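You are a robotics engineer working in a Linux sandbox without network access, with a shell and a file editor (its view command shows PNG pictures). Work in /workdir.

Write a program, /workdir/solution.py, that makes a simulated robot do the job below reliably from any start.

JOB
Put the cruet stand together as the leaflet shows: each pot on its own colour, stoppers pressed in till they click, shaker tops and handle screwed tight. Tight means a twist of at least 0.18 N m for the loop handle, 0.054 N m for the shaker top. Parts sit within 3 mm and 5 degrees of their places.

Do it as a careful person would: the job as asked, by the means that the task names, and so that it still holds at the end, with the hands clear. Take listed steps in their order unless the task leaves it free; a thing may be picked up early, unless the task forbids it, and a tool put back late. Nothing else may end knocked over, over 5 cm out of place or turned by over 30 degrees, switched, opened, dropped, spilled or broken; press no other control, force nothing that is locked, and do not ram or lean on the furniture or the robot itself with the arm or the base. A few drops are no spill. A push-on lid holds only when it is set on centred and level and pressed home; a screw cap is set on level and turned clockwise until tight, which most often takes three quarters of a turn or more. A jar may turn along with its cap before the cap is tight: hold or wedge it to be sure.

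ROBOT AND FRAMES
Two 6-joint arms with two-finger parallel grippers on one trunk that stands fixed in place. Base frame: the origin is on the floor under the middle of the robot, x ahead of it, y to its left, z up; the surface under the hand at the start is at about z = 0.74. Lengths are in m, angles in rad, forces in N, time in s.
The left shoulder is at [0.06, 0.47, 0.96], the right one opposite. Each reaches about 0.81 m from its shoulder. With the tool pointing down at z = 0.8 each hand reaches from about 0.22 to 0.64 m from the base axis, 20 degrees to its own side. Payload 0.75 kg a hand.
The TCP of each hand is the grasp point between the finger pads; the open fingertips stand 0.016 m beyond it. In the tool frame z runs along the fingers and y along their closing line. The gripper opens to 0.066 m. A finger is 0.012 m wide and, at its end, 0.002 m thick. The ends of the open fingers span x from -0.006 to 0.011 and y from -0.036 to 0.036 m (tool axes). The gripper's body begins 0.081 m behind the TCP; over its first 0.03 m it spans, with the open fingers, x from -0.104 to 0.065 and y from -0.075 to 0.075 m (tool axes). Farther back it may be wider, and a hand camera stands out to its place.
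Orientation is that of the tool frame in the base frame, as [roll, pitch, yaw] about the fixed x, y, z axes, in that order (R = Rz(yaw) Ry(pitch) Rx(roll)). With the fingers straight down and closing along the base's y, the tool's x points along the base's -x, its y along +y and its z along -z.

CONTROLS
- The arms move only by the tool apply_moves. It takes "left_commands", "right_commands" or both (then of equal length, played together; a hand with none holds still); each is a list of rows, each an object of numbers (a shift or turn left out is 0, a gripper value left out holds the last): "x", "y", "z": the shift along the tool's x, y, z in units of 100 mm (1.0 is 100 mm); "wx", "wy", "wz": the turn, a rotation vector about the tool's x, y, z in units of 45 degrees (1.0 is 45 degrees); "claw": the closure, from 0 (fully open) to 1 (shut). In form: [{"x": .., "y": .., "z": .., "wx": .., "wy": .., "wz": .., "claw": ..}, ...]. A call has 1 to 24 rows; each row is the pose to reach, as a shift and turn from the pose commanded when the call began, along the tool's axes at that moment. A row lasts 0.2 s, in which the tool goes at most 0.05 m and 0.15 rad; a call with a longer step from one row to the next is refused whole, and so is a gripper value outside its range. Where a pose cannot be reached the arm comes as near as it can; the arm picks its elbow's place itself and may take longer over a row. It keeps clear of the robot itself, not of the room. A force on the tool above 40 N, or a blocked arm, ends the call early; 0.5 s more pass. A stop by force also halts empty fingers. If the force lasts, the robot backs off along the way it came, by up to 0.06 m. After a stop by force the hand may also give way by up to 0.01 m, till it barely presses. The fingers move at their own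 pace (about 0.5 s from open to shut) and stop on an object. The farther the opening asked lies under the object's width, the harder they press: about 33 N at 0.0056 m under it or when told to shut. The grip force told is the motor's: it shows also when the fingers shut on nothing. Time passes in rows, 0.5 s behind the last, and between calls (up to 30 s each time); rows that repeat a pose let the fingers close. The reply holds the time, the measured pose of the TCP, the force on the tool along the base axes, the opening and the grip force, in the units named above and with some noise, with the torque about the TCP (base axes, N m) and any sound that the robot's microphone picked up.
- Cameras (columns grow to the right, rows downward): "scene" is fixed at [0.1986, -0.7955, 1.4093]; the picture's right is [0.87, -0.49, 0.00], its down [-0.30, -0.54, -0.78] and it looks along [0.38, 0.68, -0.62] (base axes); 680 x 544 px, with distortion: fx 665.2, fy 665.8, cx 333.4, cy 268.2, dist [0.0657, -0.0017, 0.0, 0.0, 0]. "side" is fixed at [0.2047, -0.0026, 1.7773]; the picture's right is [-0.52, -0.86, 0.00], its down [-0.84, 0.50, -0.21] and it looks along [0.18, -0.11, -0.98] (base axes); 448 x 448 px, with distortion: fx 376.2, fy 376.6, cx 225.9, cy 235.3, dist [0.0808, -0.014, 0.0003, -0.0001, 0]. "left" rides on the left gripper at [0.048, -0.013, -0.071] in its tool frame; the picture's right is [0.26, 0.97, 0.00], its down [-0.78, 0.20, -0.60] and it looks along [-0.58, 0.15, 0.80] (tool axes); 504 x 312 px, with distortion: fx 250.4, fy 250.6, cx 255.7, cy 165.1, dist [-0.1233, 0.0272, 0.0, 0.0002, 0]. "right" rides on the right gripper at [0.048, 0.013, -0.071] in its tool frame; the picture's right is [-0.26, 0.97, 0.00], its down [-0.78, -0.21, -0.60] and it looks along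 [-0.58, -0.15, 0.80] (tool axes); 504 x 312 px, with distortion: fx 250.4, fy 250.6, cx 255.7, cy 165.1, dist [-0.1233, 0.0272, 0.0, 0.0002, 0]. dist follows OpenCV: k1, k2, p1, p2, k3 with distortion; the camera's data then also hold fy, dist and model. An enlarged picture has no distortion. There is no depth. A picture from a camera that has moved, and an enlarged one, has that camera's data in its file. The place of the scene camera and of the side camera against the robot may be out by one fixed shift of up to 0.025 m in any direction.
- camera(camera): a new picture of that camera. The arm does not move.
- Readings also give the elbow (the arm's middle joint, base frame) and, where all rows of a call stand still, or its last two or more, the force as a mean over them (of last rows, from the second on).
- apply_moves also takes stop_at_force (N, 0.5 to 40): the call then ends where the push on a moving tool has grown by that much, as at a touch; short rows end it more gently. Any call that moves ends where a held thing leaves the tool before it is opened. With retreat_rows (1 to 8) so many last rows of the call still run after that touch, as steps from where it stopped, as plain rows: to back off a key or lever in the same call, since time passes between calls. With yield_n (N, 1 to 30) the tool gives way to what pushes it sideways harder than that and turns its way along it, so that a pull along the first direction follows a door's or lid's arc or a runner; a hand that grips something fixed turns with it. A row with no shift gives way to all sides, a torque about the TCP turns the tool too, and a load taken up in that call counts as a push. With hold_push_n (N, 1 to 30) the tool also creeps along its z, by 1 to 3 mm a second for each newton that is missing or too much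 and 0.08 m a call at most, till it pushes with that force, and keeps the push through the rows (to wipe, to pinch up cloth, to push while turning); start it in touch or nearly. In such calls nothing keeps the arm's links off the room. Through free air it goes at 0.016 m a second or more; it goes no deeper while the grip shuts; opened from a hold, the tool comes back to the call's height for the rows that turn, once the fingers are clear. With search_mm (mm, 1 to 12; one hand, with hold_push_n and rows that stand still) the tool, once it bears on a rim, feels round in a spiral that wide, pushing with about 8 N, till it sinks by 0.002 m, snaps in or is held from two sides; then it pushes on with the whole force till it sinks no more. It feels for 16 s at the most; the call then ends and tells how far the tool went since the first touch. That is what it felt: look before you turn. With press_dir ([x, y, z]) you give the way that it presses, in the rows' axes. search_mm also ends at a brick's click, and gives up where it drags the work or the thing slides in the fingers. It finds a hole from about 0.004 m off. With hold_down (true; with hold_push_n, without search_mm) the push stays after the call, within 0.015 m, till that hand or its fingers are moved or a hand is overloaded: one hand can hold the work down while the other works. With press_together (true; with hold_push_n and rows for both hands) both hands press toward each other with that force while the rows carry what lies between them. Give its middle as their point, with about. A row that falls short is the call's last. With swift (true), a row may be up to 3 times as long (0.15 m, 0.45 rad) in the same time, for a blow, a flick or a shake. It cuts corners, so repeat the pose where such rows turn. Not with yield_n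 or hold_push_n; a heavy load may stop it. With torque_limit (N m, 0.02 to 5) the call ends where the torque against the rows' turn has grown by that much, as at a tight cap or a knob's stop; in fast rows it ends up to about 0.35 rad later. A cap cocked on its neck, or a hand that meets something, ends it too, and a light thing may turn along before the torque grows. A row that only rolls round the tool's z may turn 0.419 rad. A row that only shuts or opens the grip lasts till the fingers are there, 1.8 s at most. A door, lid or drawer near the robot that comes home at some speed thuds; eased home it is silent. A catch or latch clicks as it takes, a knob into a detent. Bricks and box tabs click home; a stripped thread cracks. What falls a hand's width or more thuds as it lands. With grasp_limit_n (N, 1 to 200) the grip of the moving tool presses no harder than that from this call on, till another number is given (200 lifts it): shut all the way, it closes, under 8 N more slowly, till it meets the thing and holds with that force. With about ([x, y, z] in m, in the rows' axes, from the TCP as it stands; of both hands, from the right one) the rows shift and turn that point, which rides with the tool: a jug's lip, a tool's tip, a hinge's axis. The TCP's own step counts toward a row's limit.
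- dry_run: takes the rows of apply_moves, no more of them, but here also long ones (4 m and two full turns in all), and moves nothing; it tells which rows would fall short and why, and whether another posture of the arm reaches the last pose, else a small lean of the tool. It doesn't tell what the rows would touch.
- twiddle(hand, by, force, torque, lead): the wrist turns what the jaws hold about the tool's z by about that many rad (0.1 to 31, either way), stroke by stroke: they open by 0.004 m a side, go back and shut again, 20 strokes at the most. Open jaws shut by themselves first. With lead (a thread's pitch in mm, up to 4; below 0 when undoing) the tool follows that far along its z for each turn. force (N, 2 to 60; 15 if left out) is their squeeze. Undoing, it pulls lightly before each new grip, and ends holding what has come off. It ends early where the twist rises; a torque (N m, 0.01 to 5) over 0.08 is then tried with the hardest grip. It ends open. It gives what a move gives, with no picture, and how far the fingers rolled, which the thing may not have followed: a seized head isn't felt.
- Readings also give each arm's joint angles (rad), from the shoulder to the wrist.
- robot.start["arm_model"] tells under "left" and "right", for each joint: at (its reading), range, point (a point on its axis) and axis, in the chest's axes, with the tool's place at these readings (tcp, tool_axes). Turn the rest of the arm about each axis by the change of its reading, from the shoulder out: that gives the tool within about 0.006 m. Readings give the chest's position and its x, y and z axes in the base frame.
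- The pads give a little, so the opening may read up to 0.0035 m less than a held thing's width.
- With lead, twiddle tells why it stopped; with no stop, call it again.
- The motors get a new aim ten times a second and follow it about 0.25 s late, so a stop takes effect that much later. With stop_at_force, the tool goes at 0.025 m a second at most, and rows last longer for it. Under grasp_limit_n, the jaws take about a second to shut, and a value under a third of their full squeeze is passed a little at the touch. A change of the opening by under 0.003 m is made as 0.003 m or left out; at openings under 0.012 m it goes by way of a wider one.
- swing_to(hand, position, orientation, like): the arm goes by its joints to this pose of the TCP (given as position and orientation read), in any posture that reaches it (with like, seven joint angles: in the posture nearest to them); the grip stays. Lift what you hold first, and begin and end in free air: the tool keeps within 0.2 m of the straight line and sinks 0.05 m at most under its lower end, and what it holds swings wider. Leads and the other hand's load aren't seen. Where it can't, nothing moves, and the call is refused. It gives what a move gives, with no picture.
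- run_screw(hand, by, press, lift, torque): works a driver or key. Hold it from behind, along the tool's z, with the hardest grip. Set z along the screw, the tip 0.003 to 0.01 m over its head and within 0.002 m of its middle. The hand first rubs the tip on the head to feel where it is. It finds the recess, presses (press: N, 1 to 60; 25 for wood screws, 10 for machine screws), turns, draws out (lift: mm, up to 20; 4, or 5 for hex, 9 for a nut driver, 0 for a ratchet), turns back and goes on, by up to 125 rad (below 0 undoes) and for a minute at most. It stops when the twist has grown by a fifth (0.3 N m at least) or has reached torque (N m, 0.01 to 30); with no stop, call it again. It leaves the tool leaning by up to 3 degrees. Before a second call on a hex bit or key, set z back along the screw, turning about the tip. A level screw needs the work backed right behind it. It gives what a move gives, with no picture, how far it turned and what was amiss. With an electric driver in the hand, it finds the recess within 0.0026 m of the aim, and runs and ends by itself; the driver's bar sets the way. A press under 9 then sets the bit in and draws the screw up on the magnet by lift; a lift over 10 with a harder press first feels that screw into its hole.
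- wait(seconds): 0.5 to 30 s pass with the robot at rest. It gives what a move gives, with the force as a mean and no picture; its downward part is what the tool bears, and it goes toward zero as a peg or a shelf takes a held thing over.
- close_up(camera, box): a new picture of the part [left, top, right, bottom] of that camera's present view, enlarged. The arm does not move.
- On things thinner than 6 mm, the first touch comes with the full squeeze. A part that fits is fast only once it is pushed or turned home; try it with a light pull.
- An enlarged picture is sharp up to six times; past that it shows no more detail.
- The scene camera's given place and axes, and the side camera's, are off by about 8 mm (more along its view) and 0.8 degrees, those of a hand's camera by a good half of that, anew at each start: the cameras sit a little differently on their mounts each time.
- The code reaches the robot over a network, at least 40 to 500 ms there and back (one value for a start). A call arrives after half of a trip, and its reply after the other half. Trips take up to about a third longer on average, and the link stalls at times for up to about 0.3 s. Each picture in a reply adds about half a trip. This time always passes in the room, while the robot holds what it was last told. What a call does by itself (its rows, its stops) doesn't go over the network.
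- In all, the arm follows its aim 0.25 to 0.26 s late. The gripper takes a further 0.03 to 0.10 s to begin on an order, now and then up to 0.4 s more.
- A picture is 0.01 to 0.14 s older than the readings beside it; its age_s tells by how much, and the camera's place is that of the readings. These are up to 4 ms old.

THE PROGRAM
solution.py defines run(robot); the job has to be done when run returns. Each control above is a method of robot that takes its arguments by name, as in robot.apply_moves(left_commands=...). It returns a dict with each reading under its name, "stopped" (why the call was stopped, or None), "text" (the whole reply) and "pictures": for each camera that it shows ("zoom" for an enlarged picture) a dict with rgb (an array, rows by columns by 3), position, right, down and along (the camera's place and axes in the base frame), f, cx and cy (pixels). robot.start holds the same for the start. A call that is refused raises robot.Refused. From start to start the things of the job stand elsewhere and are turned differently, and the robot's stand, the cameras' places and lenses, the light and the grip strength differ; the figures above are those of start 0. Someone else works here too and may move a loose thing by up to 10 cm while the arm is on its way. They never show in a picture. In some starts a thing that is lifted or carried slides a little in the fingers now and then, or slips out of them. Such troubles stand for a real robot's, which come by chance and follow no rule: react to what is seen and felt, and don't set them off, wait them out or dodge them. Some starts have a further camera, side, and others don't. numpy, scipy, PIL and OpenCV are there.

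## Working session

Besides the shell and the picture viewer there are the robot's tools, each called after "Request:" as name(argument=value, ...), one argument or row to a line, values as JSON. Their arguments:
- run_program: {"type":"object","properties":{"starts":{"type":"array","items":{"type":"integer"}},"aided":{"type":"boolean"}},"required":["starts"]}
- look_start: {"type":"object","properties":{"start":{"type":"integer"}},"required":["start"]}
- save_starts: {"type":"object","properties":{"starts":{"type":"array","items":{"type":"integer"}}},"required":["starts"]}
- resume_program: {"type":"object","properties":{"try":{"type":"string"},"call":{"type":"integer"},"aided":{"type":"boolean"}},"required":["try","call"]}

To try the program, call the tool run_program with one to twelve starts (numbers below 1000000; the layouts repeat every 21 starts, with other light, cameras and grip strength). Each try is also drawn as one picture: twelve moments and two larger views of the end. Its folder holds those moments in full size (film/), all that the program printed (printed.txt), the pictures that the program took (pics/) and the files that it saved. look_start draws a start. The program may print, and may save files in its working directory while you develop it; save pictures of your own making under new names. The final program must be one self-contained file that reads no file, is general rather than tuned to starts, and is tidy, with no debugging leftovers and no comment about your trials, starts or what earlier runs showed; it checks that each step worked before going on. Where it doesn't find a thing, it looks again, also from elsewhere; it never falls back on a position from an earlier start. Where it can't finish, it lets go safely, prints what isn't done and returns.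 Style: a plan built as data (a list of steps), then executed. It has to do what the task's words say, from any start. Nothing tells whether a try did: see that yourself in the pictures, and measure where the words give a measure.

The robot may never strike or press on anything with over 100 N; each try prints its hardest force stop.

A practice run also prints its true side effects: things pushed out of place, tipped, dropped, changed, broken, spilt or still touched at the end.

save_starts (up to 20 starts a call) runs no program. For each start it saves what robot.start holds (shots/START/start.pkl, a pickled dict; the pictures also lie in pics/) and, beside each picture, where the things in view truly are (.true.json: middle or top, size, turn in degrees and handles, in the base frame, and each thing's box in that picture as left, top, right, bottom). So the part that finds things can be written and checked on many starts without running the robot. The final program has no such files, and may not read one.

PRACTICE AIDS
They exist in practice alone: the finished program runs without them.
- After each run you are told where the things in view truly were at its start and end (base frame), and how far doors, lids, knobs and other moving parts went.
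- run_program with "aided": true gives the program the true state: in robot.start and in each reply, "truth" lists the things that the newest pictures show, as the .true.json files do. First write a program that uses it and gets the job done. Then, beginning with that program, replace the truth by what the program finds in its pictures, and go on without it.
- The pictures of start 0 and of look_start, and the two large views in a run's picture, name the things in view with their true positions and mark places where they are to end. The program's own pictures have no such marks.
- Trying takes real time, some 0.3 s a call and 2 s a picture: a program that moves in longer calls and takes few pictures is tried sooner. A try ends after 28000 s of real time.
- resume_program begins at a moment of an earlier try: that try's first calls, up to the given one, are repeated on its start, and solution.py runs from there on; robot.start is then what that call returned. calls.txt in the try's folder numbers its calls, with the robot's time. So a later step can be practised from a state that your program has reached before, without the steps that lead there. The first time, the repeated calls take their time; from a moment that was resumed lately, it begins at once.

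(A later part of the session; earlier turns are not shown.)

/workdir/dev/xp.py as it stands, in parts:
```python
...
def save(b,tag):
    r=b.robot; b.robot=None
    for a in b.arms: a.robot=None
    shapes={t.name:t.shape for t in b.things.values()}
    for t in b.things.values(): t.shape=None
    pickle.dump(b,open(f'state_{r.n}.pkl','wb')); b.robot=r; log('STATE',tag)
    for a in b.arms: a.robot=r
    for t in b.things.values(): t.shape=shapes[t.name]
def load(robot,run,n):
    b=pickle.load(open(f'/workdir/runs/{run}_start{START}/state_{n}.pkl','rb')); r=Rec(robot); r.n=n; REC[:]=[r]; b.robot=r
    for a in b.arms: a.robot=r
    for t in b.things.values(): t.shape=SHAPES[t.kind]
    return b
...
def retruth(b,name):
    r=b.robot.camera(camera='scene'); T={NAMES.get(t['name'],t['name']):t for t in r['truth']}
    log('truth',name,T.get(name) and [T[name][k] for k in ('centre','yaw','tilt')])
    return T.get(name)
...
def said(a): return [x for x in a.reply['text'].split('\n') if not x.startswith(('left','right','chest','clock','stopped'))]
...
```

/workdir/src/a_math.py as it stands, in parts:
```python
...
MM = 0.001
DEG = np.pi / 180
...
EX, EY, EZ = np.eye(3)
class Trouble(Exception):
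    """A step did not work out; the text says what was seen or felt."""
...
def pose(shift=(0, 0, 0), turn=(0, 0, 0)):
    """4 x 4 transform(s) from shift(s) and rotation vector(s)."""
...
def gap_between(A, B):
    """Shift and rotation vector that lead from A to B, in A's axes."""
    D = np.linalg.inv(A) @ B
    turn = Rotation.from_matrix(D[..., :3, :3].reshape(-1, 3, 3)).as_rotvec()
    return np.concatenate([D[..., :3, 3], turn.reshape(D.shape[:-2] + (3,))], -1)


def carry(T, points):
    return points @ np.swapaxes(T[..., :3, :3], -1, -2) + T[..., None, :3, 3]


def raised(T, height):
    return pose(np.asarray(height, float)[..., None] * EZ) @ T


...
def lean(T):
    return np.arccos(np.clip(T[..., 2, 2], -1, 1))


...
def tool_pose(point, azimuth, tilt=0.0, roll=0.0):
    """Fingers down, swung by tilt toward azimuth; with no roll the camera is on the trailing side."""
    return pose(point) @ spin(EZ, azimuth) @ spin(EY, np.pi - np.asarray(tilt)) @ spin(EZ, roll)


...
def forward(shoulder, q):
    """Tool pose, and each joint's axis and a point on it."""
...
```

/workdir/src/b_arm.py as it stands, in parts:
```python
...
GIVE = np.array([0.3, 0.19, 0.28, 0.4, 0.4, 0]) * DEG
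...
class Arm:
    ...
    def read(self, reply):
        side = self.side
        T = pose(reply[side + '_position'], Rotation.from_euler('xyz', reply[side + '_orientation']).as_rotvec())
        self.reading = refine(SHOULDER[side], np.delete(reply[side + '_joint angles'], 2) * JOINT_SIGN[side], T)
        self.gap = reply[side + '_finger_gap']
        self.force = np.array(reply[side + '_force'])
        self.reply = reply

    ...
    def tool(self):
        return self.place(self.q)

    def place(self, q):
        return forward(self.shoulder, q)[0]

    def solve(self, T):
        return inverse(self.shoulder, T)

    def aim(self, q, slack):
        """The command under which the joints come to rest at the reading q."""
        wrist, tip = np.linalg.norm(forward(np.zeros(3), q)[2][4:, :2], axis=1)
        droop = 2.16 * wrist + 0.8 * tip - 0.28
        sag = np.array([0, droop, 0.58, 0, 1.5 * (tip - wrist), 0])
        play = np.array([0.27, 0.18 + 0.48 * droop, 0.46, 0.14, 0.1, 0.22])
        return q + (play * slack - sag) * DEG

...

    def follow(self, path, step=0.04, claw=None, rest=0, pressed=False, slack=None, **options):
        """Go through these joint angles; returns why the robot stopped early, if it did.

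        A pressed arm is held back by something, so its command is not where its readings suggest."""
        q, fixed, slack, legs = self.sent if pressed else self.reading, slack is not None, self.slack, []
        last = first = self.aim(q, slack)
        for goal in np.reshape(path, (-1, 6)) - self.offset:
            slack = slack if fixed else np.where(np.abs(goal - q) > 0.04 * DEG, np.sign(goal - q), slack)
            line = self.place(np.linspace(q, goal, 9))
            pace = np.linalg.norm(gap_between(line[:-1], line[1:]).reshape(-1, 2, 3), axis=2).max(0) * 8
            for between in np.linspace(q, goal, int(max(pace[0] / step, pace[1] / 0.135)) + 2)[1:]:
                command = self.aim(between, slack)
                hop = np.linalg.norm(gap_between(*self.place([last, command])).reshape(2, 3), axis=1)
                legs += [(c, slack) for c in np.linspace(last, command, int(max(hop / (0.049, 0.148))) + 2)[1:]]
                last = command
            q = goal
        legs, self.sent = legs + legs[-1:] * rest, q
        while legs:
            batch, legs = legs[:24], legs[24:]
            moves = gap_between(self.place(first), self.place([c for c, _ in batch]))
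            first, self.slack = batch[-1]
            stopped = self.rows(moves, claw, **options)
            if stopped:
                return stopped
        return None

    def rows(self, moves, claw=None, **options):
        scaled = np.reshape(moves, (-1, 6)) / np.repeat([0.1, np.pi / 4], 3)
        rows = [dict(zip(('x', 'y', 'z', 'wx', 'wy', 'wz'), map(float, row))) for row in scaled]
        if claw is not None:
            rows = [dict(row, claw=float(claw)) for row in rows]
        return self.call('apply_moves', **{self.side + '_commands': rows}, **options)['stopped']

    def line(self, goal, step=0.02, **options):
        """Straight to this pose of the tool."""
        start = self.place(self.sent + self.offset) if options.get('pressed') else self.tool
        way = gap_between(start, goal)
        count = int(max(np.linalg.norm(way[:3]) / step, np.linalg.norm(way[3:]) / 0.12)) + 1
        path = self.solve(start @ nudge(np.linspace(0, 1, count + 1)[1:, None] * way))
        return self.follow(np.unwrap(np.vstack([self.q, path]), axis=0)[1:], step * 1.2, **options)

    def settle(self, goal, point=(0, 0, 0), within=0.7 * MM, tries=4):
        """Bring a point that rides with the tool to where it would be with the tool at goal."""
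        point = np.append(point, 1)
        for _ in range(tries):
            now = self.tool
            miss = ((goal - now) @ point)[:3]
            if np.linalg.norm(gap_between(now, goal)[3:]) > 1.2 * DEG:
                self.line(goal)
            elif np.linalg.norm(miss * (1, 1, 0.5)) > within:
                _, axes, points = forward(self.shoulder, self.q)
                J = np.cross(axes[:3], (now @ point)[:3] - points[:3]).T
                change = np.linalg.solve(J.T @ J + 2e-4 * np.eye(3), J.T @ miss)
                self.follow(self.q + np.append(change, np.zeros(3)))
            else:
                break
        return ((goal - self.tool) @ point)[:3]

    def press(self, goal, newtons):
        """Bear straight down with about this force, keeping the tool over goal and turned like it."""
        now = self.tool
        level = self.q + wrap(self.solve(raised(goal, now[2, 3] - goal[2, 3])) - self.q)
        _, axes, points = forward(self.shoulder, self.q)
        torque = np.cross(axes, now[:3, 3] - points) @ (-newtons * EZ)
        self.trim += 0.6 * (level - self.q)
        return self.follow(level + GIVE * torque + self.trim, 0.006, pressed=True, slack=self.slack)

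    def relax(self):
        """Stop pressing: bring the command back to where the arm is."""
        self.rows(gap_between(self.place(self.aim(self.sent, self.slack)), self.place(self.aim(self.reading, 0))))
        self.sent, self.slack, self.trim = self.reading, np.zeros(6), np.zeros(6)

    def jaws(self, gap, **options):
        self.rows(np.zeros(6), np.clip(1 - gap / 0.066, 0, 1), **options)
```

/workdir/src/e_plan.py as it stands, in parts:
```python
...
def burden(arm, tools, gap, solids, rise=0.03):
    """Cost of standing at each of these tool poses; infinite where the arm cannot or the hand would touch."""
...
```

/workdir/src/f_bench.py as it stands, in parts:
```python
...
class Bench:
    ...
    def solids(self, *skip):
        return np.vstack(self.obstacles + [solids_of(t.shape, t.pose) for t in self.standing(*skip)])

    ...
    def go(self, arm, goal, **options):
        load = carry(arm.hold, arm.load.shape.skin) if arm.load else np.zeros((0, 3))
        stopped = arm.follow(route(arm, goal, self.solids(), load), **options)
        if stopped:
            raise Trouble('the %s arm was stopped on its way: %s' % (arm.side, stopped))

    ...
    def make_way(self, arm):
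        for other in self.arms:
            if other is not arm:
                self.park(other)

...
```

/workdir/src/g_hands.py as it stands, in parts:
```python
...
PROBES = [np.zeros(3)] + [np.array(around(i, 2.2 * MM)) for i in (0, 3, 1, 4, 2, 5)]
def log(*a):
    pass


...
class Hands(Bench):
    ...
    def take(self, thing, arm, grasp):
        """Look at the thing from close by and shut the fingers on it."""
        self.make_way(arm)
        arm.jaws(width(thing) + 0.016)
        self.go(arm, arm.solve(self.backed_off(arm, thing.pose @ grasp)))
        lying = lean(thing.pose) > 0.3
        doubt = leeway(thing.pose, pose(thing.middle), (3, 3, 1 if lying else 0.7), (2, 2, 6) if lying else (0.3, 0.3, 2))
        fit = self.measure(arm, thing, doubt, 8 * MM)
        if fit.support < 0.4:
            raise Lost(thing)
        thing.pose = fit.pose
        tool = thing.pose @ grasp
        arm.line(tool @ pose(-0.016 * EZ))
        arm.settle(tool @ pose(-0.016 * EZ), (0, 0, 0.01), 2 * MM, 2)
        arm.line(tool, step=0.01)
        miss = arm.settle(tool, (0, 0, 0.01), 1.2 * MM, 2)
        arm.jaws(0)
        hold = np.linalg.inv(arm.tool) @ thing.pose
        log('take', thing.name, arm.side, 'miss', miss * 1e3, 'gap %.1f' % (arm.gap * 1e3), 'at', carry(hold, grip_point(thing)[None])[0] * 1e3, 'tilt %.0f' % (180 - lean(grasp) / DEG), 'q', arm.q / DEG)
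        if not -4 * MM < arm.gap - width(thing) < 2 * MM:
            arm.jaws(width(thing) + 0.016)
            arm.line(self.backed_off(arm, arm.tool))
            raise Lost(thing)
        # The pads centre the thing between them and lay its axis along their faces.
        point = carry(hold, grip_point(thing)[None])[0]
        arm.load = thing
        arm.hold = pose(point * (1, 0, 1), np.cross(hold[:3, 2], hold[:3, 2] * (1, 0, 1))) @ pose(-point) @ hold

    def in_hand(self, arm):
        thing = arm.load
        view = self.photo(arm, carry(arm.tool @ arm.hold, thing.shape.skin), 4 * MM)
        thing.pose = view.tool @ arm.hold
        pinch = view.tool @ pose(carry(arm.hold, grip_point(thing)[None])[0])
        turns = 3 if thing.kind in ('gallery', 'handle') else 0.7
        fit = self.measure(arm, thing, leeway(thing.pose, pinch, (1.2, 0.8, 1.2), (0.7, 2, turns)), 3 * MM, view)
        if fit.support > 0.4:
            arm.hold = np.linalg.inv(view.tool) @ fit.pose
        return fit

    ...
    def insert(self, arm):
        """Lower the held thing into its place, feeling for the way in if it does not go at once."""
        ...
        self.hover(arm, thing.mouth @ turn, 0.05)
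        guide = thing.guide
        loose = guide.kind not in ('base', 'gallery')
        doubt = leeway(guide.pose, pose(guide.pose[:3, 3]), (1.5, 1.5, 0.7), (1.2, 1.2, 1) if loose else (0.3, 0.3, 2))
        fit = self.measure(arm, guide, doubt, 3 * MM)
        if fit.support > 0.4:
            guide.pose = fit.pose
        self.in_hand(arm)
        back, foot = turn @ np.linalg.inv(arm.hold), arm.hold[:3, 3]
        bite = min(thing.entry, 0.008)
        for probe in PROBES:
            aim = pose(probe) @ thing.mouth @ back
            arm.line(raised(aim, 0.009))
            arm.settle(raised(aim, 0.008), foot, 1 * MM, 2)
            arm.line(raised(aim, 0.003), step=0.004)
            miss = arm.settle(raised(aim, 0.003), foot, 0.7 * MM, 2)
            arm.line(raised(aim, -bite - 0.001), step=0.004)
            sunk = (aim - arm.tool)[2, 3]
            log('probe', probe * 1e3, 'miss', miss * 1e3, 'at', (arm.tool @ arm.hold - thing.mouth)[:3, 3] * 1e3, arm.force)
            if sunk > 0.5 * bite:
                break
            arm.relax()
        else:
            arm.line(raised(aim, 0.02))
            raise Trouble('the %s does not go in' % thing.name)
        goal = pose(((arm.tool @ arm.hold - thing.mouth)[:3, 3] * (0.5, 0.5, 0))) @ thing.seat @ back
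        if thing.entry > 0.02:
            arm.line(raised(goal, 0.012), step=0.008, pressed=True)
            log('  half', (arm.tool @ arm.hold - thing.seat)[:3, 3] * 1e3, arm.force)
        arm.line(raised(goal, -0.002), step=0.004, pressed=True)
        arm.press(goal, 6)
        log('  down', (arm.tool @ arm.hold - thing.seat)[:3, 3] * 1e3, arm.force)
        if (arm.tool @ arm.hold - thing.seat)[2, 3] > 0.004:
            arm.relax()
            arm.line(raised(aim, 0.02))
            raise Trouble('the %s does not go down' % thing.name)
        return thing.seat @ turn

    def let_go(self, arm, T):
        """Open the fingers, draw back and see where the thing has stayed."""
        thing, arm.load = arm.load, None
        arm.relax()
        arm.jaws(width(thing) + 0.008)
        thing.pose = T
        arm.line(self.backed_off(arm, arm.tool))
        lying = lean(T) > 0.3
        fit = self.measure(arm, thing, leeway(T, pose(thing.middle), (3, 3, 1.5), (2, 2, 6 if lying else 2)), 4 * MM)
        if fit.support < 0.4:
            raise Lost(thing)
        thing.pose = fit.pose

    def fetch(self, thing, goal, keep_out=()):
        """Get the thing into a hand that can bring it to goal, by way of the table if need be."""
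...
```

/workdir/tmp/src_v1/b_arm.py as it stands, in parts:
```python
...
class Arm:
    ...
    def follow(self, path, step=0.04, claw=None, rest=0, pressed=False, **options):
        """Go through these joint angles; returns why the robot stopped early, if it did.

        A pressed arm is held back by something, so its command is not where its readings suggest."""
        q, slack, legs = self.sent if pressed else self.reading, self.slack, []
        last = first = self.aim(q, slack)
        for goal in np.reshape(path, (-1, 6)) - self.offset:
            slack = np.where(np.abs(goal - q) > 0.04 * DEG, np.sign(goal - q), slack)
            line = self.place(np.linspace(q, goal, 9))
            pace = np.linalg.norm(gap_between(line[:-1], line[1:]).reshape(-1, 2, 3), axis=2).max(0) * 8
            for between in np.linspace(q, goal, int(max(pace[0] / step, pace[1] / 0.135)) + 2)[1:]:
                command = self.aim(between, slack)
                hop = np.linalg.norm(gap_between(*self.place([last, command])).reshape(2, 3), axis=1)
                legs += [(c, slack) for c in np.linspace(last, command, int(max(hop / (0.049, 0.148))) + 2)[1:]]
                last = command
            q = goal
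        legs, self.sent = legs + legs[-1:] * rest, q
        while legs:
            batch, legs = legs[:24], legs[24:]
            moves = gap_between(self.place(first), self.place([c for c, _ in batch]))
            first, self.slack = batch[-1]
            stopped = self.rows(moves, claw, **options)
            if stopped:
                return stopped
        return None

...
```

View /workdir/tmp/m.png

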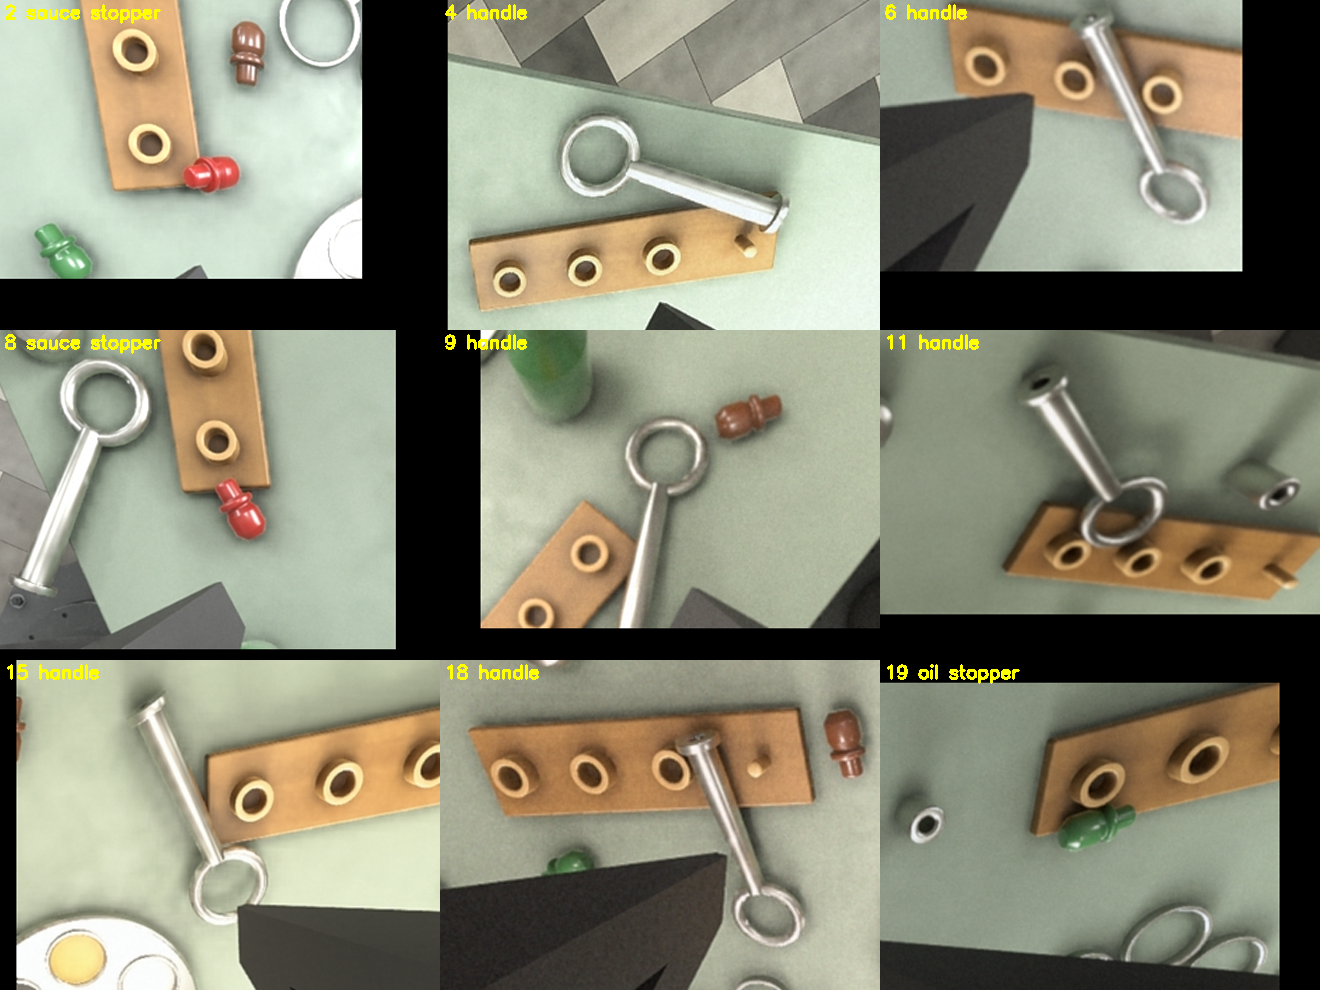

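```bash
cd /workdir && python3 - <<'E'
import re
p='src/b_arm.py'; s=open(p).read()
a=s.index('    def settle('); b=s.index('    def press(')
s=s[:a]+'''    def settle(self, goal, point, within, tries=3):
        """Bring a point that rides with the tool over where it would be with the tool at goal.

        The big joints have much play, so the last millimetres are made up without turning them back."""
        point = np.append(point, 1)
        for attempt in range(tries):
            now = self.tool
            miss, turn = ((goal - now) @ point)[:3], now[:3, :3] @ gap_between(now, goal)[3:]
            if np.linalg.norm(miss * (1, 1, 0.6)) > 3.5 * MM or np.linalg.norm(turn) > 1.6 * DEG:
                self.line(goal)
            elif np.linalg.norm(miss[:2]) > within:
                _, axes, points = forward(self.shoulder, self.q)
                weights = 1 / np.r_[np.array([0.3, 0.3, 2]) * MM, [0.8 * DEG] * 3]
                J = np.hstack([np.cross(axes, (now @ point)[:3] - points), axes]) * weights
                for _ in range(3):
                    change = np.linalg.solve(J @ J.T + np.eye(6) / (1.2 * DEG) ** 2, J @ (np.r_[miss, turn] * weights))
                    J[:3] *= (change * self.slack >= 0)[:3, None]
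                self.follow(self.q + change)
            else:
                break
        return ((goal - self.tool) @ point)[:3]

    def lift(self, height, step=0.02, **options):
        return self.line(raised(self.tool, height), step, **options)

    def roll(self, angle, pace, **options):
        """Turn the last joint alone; what the arm presses with stays on."""
        moves = np.linspace(0, angle, int(abs(angle) / pace) + 2)[1:, None] * np.eye(6)[5]
        stopped = self.rows(moves, **options)
        self.sent = np.append(self.sent[:5], self.reading[5])
        return stopped

'''+s[b:]
s=s.replace("0.18 + 0.48 * droop, 0.46, 0.14","0.18 + 0.48 * droop, 0.38, 0.14")
open(p,'w').write(s)

p='src/g_hands.py'; s=open(p).read()
a=s.index('        back, foot = turn @'); b=s.index('    def let_go(')
s=s[:a]+'''        back, foot = turn @ np.linalg.inv(arm.hold), arm.hold[:3, 3]
        bite = min(thing.entry, 0.008)
        for probe in PROBES:
            aim = pose(probe) @ thing.mouth @ back
            arm.line(raised(aim, 0.012))
            arm.settle(raised(aim, 0.01), foot, 1.5 * MM, 2)
            arm.lift((aim - arm.tool)[2, 3] + 0.004, 0.004)
            miss = arm.settle(raised(aim, 0.003), foot, 0.7 * MM)
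            aim = raised(arm.tool, (aim - arm.tool)[2, 3])
            left = self.lower(arm, raised(aim, -bite), 0.4 * bite, (3,))
            log('probe', probe * 1e3, 'miss', miss * 1e3, 'at', (arm.tool @ arm.hold - thing.mouth)[:3, 3] * 1e3, arm.force)
            if left < 0.6 * bite:
                break
            arm.relax()
        else:
            arm.line(raised(aim, 0.02))
            raise Trouble('the %s does not go in' % thing.name)
        shift = (arm.tool @ arm.hold - thing.mouth)[:3, 3] * (-0.5, -0.5, 0)
        left = self.lower(arm, pose(shift) @ raised(aim, -thing.entry), 2.5 * MM, (5, 8, 11, 14))
        log('  down', (arm.tool @ arm.hold - thing.seat)[:3, 3] * 1e3, arm.force)
        if left > 0.004:
            arm.relax()
            arm.line(raised(aim, 0.025), step=0.008)
            raise Trouble('the %s does not go down' % thing.name)
        return thing.seat @ turn

    def lower(self, arm, goal, within, pushes):
        """Go down to goal, pushing harder while the tool stays above it; returns by how much it does."""
        if (arm.tool - goal)[2, 3] > 0.016:
            arm.line(raised(goal, 0.01), step=0.008, pressed=True)
        arm.line(raised(goal, -1.5 * MM), step=0.004, pressed=True)
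        for newtons in pushes:
            if (arm.tool - goal)[2, 3] > within:
                arm.press(goal, newtons)
                log('    push', newtons, (arm.tool - goal)[:3, 3] * 1e3, arm.force)
        return (arm.tool - goal)[2, 3]

'''+s[b:]
s=s.replace("""        arm.settle(tool @ pose(-0.016 * EZ), (0, 0, 0.01), 2 * MM, 2)
        arm.line(tool, step=0.01)
        miss = arm.settle(tool, (0, 0, 0.01), 1.2 * MM, 2)""","""        arm.settle(tool @ pose(-0.016 * EZ), (0, 0, 0.01), 2 * MM, 2)
        arm.line(tool, step=0.01)
        miss = arm.settle(tool, (0, 0, 0.01), 1.2 * MM, 2)""")
open(p,'w').write(s)
E
cat > solution.py <<'E'
import sys; sys.path[:0]=['/workdir/src','/workdir/dev']
from xp import *
def sweep(b,thing,point,gap):
    tools=tool_pose(point,-np.arange(72)*5*DEG); best=None
    for arm in b.arms:
        q=arm.solve(tools); o=np.argsort(q[:,5]); ok=np.isfinite(burden(arm,tools,gap,b.solids(thing)))[o]
        lab,n=ndimage.label(ok)
        for k in range(1,n+1):
            qs=q[o][lab==k]
            if best is None or len(qs)>len(best[1]): best=arm,qs
    return best
def run(robot):
    b=load(robot,'016',412); r=b.robot; T=b.things; top=T['first top']
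    arm=b.fetch(top,top.seat); b.let_go(arm,b.insert(arm)); log('SEAT',(top.pose-top.seat)[:3,3]*1e3,lean(top.pose)/DEG); retruth(b,top.name); save(b,'top on')
    arm,qs=sweep(b,top,carry(top.pose,.0105*EZ[None])[0]+.004*EZ*0+.009*EZ,.044); log(arm.side,qs[0]/DEG,qs[-1]/DEG)
    span=min(qs[-1,5]-qs[0,5],150*DEG); b.make_way(arm); arm.jaws(.046); goal=arm.place(qs[0])
    b.go(arm,arm.solve(raised(goal,.04))); arm.line(raised(goal,.016)); arm.settle(raised(goal,.016),(0,0,.01),1.5*MM); arm.line(goal,step=.008); log(arm.settle(goal,(0,0,.01),.7*MM)*1e3); save(b,'around top')
    for k in range(6):
        arm.jaws(0); g=arm.tool; arm.press(g,8); arm.press(g,12); z0=arm.tool[2,3]
        log('stroke',k,'gap %.1f'%(arm.gap*1e3),(arm.tool-goal)[:3,3]*1e3,arm.force,arm.reply[arm.side+'_torque'])
        for j in range(5):
            q0=arm.reading[5]; st=arm.roll(span/5,.1); log('   %.1f of %.1f'%((arm.reading[5]-q0)/DEG,span/5/DEG),(arm.tool-goal)[:3,3]*1e3,arm.force,arm.reply[arm.side+'_torque'],st,said(arm))
        arm.relax(); arm.jaws(.044); arm.roll(qs[0,5]-arm.q[5],.4); retruth(b,top.name)
        arm.line(raised(goal,-k*MM)); arm.settle(raised(goal,-k*MM),(0,0,.01),.7*MM)
    arm.lift(.05)
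E
```

```text
(no output)
```

Request:
resume_program(
  try="016_start60",
  call=412,
  aided=true,
)

```text
start 60: the program ran to its end; ended at 711 s after 122 calls; force stops 0; side effects: none; picture: runs/018_start60/film.png
truly, at the start (base frame, m): cruet base middle [0.464, -0.059, 0.777], turned -2.0 degrees; spacer collar middle [0.59, -0.106, 0.755], turned -57.0 degrees; ring gallery middle [0.569, 0.214, 0.75], turned -98.0 degrees; oil cruet middle [0.588, 0.087, 0.794], turned 111.0 degrees; vinegar cruet middle [0.573, -0.216, 0.794], turned 132.0 degrees; sauce cruet middle [0.49, -0.231, 0.794], turned 163.0 degrees; salt shaker middle [0.518, -0.299, 0.77], turned -93.0 degrees; mustard crock middle [0.303, -0.128, 0.766], turned -50.0 degrees; mustard liner middle [0.643, -0.202, 0.765], turned -30.0 degrees; mustard lid middle [0.409, -0.251, 0.753], turned 88.0 degrees; pepper shaker middle [0.285, -0.208, 0.77], turned 53.0 degrees; loop handle middle [0.395, 0.238, 0.753], turned 95.0 degrees; oil stopper middle [0.404, 0.115, 0.75], turned -166.0 degrees; vinegar stopper middle [0.335, 0.312, 0.75], turned 97.0 degrees; sauce stopper middle [0.264, 0.265, 0.75], turned -18.0 degrees; shaker top middle [0.271, 0.154, 0.75], turned 167.0 degrees
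truly, at the end (base frame, m): cruet base middle [0.431, -0.086, 0.777], turned 15.0 degrees; spacer collar middle [0.43, -0.086, 0.767], turned -82.0 degrees; ring gallery middle [0.43, -0.084, 0.792], turned 14.0 degrees; oil cruet middle [0.377, -0.071, 0.806], turned 133.0 degrees; vinegar cruet middle [0.417, -0.032, 0.806], turned 164.0 degrees; sauce cruet middle [0.47, -0.047, 0.806], turned 124.0 degrees; salt shaker middle [0.39, -0.125, 0.782], turned -141.0 degrees; mustard crock middle [0.445, -0.14, 0.778], turned -66.0 degrees; mustard liner middle [0.444, -0.14, 0.787], turned 75.0 degrees; mustard lid middle [0.444, -0.14, 0.819], turned 105.0 degrees; pepper shaker middle [0.484, -0.101, 0.782], turned 65.0 degrees; loop handle middle [0.395, 0.238, 0.753], turned 95.0 degrees; oil stopper middle [0.377, -0.071, 0.867], turned 67.0 degrees; vinegar stopper middle [0.335, 0.312, 0.75], turned 97.0 degrees; sauce stopper middle [0.264, 0.265, 0.75], turned -18.0 degrees; shaker top middle [0.39, -0.125, 0.814], turned -132.0 degrees
```

```bash
cd /workdir && ls runs | tail -3 && cut -c1-200 runs/018_start60/log.txt
```

```text
016_start84
017_start63
018_start60
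[412 0] plan first top direct 1.2 pick 0.1 put 0.2
[417 571] measure first top sup 0.48 share 1.00 [-0.29  0.37  0.84] [-0.12 -0.11  0.25]
[421 576] take first top right miss [-0.46  0.24  0.87] gap 34.2 at [ 0.79 -0.69  8.26] tilt 30 q [ 68.49  59.59  56.11  15.44  36.55 151.1 ]
[425 582] measure salt shaker sup 0.00 share 0.00 [0. 0. 0.] [-0.  0.  0.]
[427 584] measure first top sup 0.51 share 0.85 [ 1.46 -1.98  1.41] [ 0.34 -1.86 -0.  ]
[433 590]     push 3 [ 0.77 -0.32  0.48] [1.4 0.1 4.4]
[433 590] probe [0. 0. 0.] miss [ 0.1  -0.36  1.33] at [ 0.69  0.05 -2.5 ] [1.4 0.1 4.4]
[434 591]   down [1.01 0.6  0.98] [-4.2 -3.2  2.8]
[439 595] measure first top sup 0.71 share 1.00 [-0.88 -0.91 -0.12] [0.59 1.1  0.04]
[439 595] SEAT [-0.88 -0.91 -0.12] 1.1136321667707292
[440 595] truth first top [[0.39, -0.126, 0.819], -164.0, 2]
[440 595] STATE top on
[440 595] right [  46.09   33.46   85.69    0.     60.84 -113.91] [46.09 33.46 85.69 -0.   60.84  1.09]
[445 606] [ 0.53  0.16 -0.36]
[445 606] STATE around top
[448 609] stroke 0 gap 34.9 [-1.18 -0.41 -0.63] [ 3.8  3.5 14.7] [-0.13, 0.01, 0.01]
[449 611]    22.7 of 23.0 [-1.8  -0.33 -0.74] [ 2.1  1.7 13.5] [0.16, -0.1, 0.04] None []
[450 612]    22.7 of 23.0 [-1.96 -0.38 -1.13] [ 3.   1.4 13.7] [0.0, -0.04, 0.05] None []
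[451 614]    23.0 of 23.0 [-2.29 -0.72 -1.23] [ 3.1  2.7 12.8] [-0.01, -0.06, 0.12] None []
[452 616]    23.4 of 23.0 [-2.67 -1.19 -1.62] [ 3.3  4.1 13.2] [-0.08, 0.09, 0.08] None []
[453 617]    22.4 of 23.0 [-2.78 -0.7  -1.92] [ 1.5  0.5 12.3] [0.16, -0.14, 0.14] None []
[457 621] truth first top [[0.391, -0.126, 0.818], 81.0, 0]
[462 626] stroke 1 gap 34.2 [ 0.29  1.05 -0.03] [-2.6 -1.4 12.5] [0.12, -0.03, -0.01]
[463 628]    22.5 of 23.0 [ 0.32  0.99 -0.23] [-2.6 -1.7 11.7] [0.08, -0.11, 0.04] None []
[464 629]    23.0 of 23.0 [ 0.41  1.08 -0.42] [-0.9 -0.4 12.2] [-0.09, 0.0, 0.05] None []
[465 631]    22.5 of 23.0 [ 0.69  1.   -0.55] [-0.9 -1.7 13.7] [-0.17, -0.08, 0.08] None []
[466 632]    23.1 of 23.0 [ 0.82  1.   -0.63] [ 1.3  0.  12.1] [-0.16, -0.11, 0.07] None []
[467 634]    23.2 of 23.0 [ 0.69  0.73 -0.85] [-0.2 -1.5 11. ] [-0.18, -0.11, 0.07] None []
[471 638] truth first top [[0.391, -0.125, 0.817], -34.0, 0]
[476 642] stroke 2 gap 34.9 [-0.62  0.15 -0.46] [3.6 3.5 4.6] [0.05, -0.01, -0.02]
[477 644]    22.6 of 23.0 [-1.13 -0.17 -0.65] [1.5 0.8 5. ] [0.09, -0.03, 0.05] None []
[478 646]    23.1 of 23.0 [-1.68 -0.9  -1.13] [2.9 0.4 3.8] [0.15, -0.09, 0.06] None []
[479 647]    22.9 of 23.0 [-2.19 -1.33 -1.14] [ 1.  -0.3  4.1] [0.15, -0.11, 0.09] None []
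[480 649]    22.9 of 23.0 [-2.72 -1.23 -1.32] [1.7 0.1 4.7] [0.16, -0.06, 0.08] None []
[481 650]    22.8 of 23.0 [-3.1  -0.59 -1.61] [2.6 2.4 7.5] [0.15, -0.02, 0.09] None []
[485 654] truth first top [[0.39, -0.126, 0.816], -148.0, 0]
[491 660] stroke 3 gap 34.2 [ 1.1   0.18 -2.74] [-0.2 -0.3 11.1] [0.01, 0.01, -0.03]
[492 662]    22.9 of 23.0 [ 0.99 -0.21 -2.83] [-3.6 -3.  10.9] [0.17, -0.14, 0.07] None []
[493 663]    23.2 of 23.0 [ 0.92 -0.41 -2.83] [-3.5 -2.6 12. ] [0.09, 0.04, 0.06] None []
[494 665]    22.5 of 23.0 [ 0.6  -0.39 -3.02] [-2.2 -0.9 14. ] [-0.17, 0.09, 0.09] None []
[495 666]    22.8 of 23.0 [ 0.51 -0.31 -3.12] [-2.5  0.1 15.2] [-0.15, 0.1, 0.07] None []
[496 668]    23.4 of 23.0 [ 0.09 -0.11 -3.43] [-1.4  0.4 15.2] [-0.18, 0.06, 0.08] None []
[500 672] truth first top [[0.391, -0.125, 0.815], 97.0, 0]
[505 677] stroke 4 gap 34.9 [-1.6  -0.72 -2.03] [4.2 3.  5.8] [0.01, 0.03, 0.05]
[506 679]    22.8 of 23.0 [-2.39 -0.82 -2.13] [2.3 1.4 5. ] [0.12, -0.02, 0.07] None []
[507 680]    22.7 of 23.0 [-2.59 -1.34 -2.44] [3.9 2.6 7.8] [-0.08, 0.08, 0.07] None []
[508 682]    22.7 of 23.0 [-2.77 -1.8  -2.61] [2.6 1.1 3.5] [-0.07, -0.04, 0.11] None []
[509 684]    22.9 of 23.0 [-2.91 -1.83 -2.82] [4.  0.5 4.6] [-0.06, -0.07, 0.12] None []
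[510 685]    23.1 of 23.0 [-2.69 -2.09 -2.8 ] [2.4 1.2 1.8] [0.02, -0.09, 0.16] None []
[514 689] truth first top [[0.39, -0.126, 0.814], -18.0, 0]
[521 696] stroke 5 gap 34.2 [ 0.89 -0.37 -4.75] [-1.  -0.4 11.3] [0.12, 0.04, 0.05]
[522 697]    22.2 of 23.0 [ 0.48  0.35 -4.84] [-0.8  0.5  9.8] [0.08, -0.1, 0.15] None []
[523 699]    23.3 of 23.0 [ 0.18 -0.25 -4.65] [-1.7  0.4 10.7] [0.03, -0.06, 0.17] None []
[524 700]    22.8 of 23.0 [ 0.11 -0.51 -4.72] [-0.9  0.2  9.9] [0.06, -0.05, 0.16] None []
[525 702]    23.3 of 23.0 [-0.41 -0.33 -4.93] [-0.8  1.  11.1] [-0.06, 0.15, 0.12] None []
[526 704]    22.6 of 23.0 [-1.77  0.39 -5.22] [-0.3  1.6 14.7] [-0.1, 0.11, 0.31] None []
[530 707] truth first top [[0.39, -0.125, 0.814], -132.0, 0]
```

```bash
cd /workdir
python3 - <<'E'
p='src/b_arm.py'; s=open(p).read()
s=s.replace("""    def follow(self, path, step=0.04, claw=None, rest=0, pressed=False, slack=None, **options):""","""    def follow(self, path, step=0.04, claw=None, rest=0, pressed=False, strain=None, **options):""")
s=s.replace("""        q, fixed, slack, legs = self.sent if pressed else self.reading, slack is not None, self.slack, []""","""        q, slack, legs = self.sent if pressed else self.reading, self.slack, []""")
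s=s.replace("""            slack = slack if fixed else np.where(np.abs(goal - q) > 0.04 * DEG, np.sign(goal - q), slack)""","""            way = goal - q if strain is None else strain
            slack = np.where(np.abs(way) > 0.04 * DEG, np.sign(way), slack)""")
s=s.replace("""        torque = np.cross(axes, now[:3, 3] - points) @ (-newtons * EZ)
        self.trim += 0.6 * (level - self.q)
        return self.follow(level + GIVE * torque + self.trim, 0.006, pressed=True, slack=self.slack)""","""        strain = GIVE * (np.cross(axes, now[:3, 3] - points) @ (-newtons * EZ))
        self.trim += 0.6 * (level - self.q)
        return self.follow(level + strain + self.trim, 0.006, pressed=True, strain=strain)""")
open(p,'w').write(s)
E
cat > solution.py <<'E'
import sys; sys.path[:0]=['/workdir/src','/workdir/dev']
from xp import *
def run(robot):
    b=load(robot,'016',412); r=b.robot; T=b.things; h=T['handle']
    arm=b.fetch(h,h.seat); save(b,'held')
    try: seat=b.insert(arm)
    except Trouble as e: log('TROUBLE',e); retruth(b,'handle'); return
    retruth(b,'handle'); save(b,'in')
    try: b.let_go(arm,seat)
    except Trouble as e: log('TROUBLE',e)
    log('SEAT',(h.pose-h.seat)[:3,3]*1e3,lean(h.pose)/DEG); retruth(b,h.name); save(b,'handle on')
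E
```

```text
(no output)
```

Request:
resume_program(
  try="016_start60",
  call=412,
  aided=true,
)

```text
start 60: the program crashed; ended at 575 s after 6 calls; force stops 0; side effects: none; picture: runs/019_start60/film.png
truly, at the start (base frame, m): cruet base middle [0.464, -0.059, 0.777], turned -2.0 degrees; spacer collar middle [0.59, -0.106, 0.755], turned -57.0 degrees; ring gallery middle [0.569, 0.214, 0.75], turned -98.0 degrees; oil cruet middle [0.588, 0.087, 0.794], turned 111.0 degrees; vinegar cruet middle [0.573, -0.216, 0.794], turned 132.0 degrees; sauce cruet middle [0.49, -0.231, 0.794], turned 163.0 degrees; salt shaker middle [0.518, -0.299, 0.77], turned -93.0 degrees; mustard crock middle [0.303, -0.128, 0.766], turned -50.0 degrees; mustard liner middle [0.643, -0.202, 0.765], turned -30.0 degrees; mustard lid middle [0.409, -0.251, 0.753], turned 88.0 degrees; pepper shaker middle [0.285, -0.208, 0.77], turned 53.0 degrees; loop handle middle [0.395, 0.238, 0.753], turned 95.0 degrees; oil stopper middle [0.404, 0.115, 0.75], turned -166.0 degrees; vinegar stopper middle [0.335, 0.312, 0.75], turned 97.0 degrees; sauce stopper middle [0.264, 0.265, 0.75], turned -18.0 degrees; shaker top middle [0.271, 0.154, 0.75], turned 167.0 degrees
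truly, at the end (base frame, m): cruet base middle [0.431, -0.086, 0.777], turned 15.0 degrees; ring gallery middle [0.43, -0.084, 0.792], turned 15.0 degrees; oil cruet middle [0.377, -0.072, 0.806], turned 135.0 degrees; vinegar cruet middle [0.417, -0.032, 0.806], turned 164.0 degrees; sauce cruet middle [0.47, -0.047, 0.806], turned 124.0 degrees; salt shaker middle [0.391, -0.125, 0.782], turned 4.0 degrees; mustard crock middle [0.445, -0.139, 0.778], turned -66.0 degrees; mustard liner middle [0.445, -0.139, 0.787], turned 75.0 degrees; mustard lid middle [0.445, -0.14, 0.819], turned 105.0 degrees; pepper shaker middle [0.484, -0.101, 0.782], turned 65.0 degrees; loop handle middle [0.395, 0.238, 0.753], turned 95.0 degrees; oil stopper middle [0.377, -0.072, 0.867], turned 69.0 degrees; vinegar stopper middle [0.335, 0.312, 0.75], turned 97.0 degrees; sauce stopper middle [0.264, 0.265, 0.75], turned -18.0 degrees; shaker top middle [0.271, 0.154, 0.75], turned 167.0 degrees; shaker top middle [0.326, -0.065, 0.75], turned 175.0 degrees
Traceback (most recent call last):
  File "solution.py", line 5, in run
    arm=b.fetch(h,h.seat); save(b,'held')
  File "/workdir/src/g_hands.py", line 259, in fetch
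    self.take(thing, arm, grasp)
    ~~~~~~~~~^^^^^^^^^^^^^^^^^^^
  File "/workdir/src/g_hands.py", line 134, in take
    raise Lost(thing)
a_math.Lost: the handle is not where it was expected
```

```bash
cd /workdir && cut -c1-200 runs/019_start60/log.txt; OMP_NUM_THREADS=1 python3 dev/fits.py 019_start60 0:8
```

```text
[412 0] plan handle direct 2.0 pick 0.1 put 0.0
[418 575] measure handle sup 0.34 share 1.00 [-1.34 -0.14  1.62] [-0.32  0.6   0.14]
1
```

View /workdir/tmp/m.png

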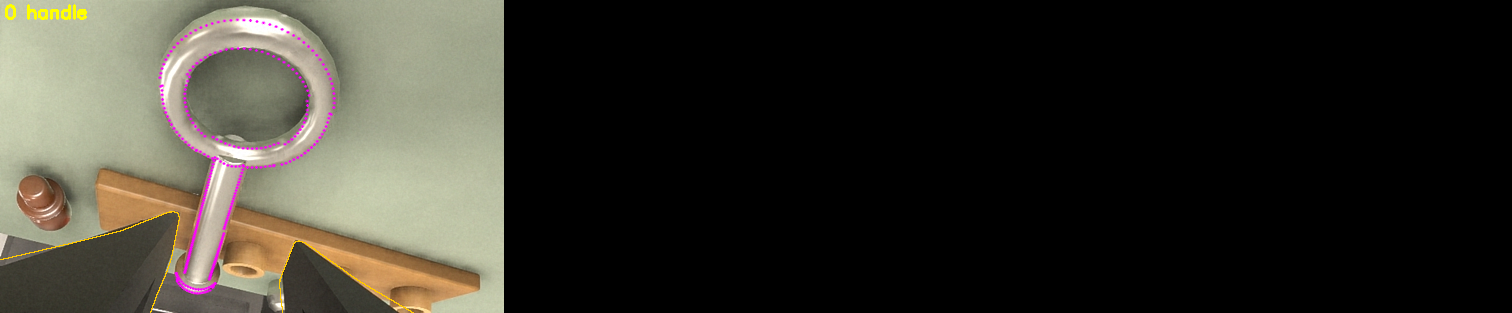

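```bash
cd /workdir && sed -i 's/fit.support < 0.4/fit.support < 0.27/; s/fit.support > 0.4/fit.support > 0.27/' src/g_hands.py && grep -n "support" src/g_hands.py | cut -c1-100
```

```text
114:        log('measure', thing.name, 'sup %.2f share %.2f' % (fit.support, fit.share), (fit.pose -
133:        if fit.support < 0.27:
160:        if fit.support > 0.27:
202:        if fit.support > 0.27:
251:        if fit.support < 0.27:
```

Request:
resume_program(
  try="016_start60",
  call=412,
  aided=true,
)

```text
start 60: the program ran to its end; ended at 619 s after 46 calls; force stops 0; side effects: none; picture: runs/020_start60/film.png
truly, at the start (base frame, m): cruet base middle [0.464, -0.059, 0.777], turned -2.0 degrees; spacer collar middle [0.59, -0.106, 0.755], turned -57.0 degrees; ring gallery middle [0.569, 0.214, 0.75], turned -98.0 degrees; oil cruet middle [0.588, 0.087, 0.794], turned 111.0 degrees; vinegar cruet middle [0.573, -0.216, 0.794], turned 132.0 degrees; sauce cruet middle [0.49, -0.231, 0.794], turned 163.0 degrees; salt shaker middle [0.518, -0.299, 0.77], turned -93.0 degrees; mustard crock middle [0.303, -0.128, 0.766], turned -50.0 degrees; mustard liner middle [0.643, -0.202, 0.765], turned -30.0 degrees; mustard lid middle [0.409, -0.251, 0.753], turned 88.0 degrees; pepper shaker middle [0.285, -0.208, 0.77], turned 53.0 degrees; loop handle middle [0.395, 0.238, 0.753], turned 95.0 degrees; oil stopper middle [0.404, 0.115, 0.75], turned -166.0 degrees; vinegar stopper middle [0.335, 0.312, 0.75], turned 97.0 degrees; sauce stopper middle [0.264, 0.265, 0.75], turned -18.0 degrees; shaker top middle [0.271, 0.154, 0.75], turned 167.0 degrees
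truly, at the end (base frame, m): cruet base middle [0.431, -0.086, 0.777], turned 15.0 degrees; spacer collar middle [0.43, -0.086, 0.767], turned -82.0 degrees; ring gallery middle [0.43, -0.084, 0.792], turned 15.0 degrees; oil cruet middle [0.377, -0.072, 0.806], turned 135.0 degrees; vinegar cruet middle [0.417, -0.032, 0.806], turned 164.0 degrees; sauce cruet middle [0.47, -0.047, 0.806], turned 124.0 degrees; salt shaker middle [0.391, -0.125, 0.782], turned 4.0 degrees; mustard crock middle [0.445, -0.139, 0.778], turned -66.0 degrees; mustard liner middle [0.445, -0.139, 0.787], turned 75.0 degrees; mustard lid middle [0.445, -0.14, 0.819], turned 105.0 degrees; pepper shaker middle [0.484, -0.101, 0.782], turned 65.0 degrees; loop handle middle [0.43, -0.086, 0.879], turned 0.0 degrees; oil stopper middle [0.377, -0.072, 0.867], turned 69.0 degrees; vinegar stopper middle [0.335, 0.312, 0.75], turned 97.0 degrees; sauce stopper middle [0.264, 0.265, 0.75], turned -18.0 degrees; shaker top middle [0.271, 0.154, 0.75], turned 167.0 degrees
```

```bash
cd /workdir && cut -c1-200 runs/020_start60/log.txt; OMP_NUM_THREADS=1 python3 dev/fits.py 020_start60 0:8
```

```text
[412 0] plan handle direct 2.0 pick 0.1 put 0.0
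[418 575] measure handle sup 0.34 share 1.00 [-1.53  0.21  1.53] [-0.21  0.44  0.56]
[424 581] take handle left miss [-1.01  0.58 -0.38] gap 11.8 at [ 1.03 -1.82  9.33] tilt 60 q [-25.88  53.85  71.96 -18.24  88.8  154.87]
[425 582] STATE held
[429 593] measure base sup 0.42 share 0.05 [ 1.26  3.15 -0.24] [-0.03  0.   -0.86]
[431 594] measure handle sup 0.15 share 0.65 [ 2.02  2.28 -0.77] [ 1.56  1.05 -0.79]
[436 600]     push 3 [0.65 0.09 6.47] [ 1.5 -1.3  7.6]
[436 600] probe [0. 0. 0.] miss [ 0.16  0.54 -0.89] at [ 0.3  -0.81  0.6 ] [ 1.5 -1.3  7.6]
[442 606]     push 3 [ 0.66 -0.52  6.45] [ 0.5 -1.4  6.9]
[442 606] probe [2.2 0.  0. ] miss [0.15 0.59 0.48] at [ 2.46 -1.51  0.48] [ 0.5 -1.4  6.9]
[450 613]     push 3 [-0.42  0.24  0.51] [0.5 0.9 3.6]
[450 613] probe [-2.2  0.   0. ] miss [0.39 0.36 0.37] at [-3.04  0.09 -5.54] [0.5 0.9 3.6]
[451 614]   down [-2.   -0.67  0.27] [-4.6  5.4  1.1]
[452 614] truth handle [[0.43, -0.083, 0.879], 0.0, 3]
[452 614] STATE in
[457 619] measure handle sup 0.22 share 0.82 [ 3.98 -2.44 -0.13] [-0.3   0.91  0.14]
[457 619] TROUBLE the handle is not where it was expected
[457 619] SEAT [0. 0. 0.] 0.23062866098702284
[458 619] truth handle [[0.43, -0.086, 0.879], 0.0, 0]
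[458 619] STATE handle on
4
```

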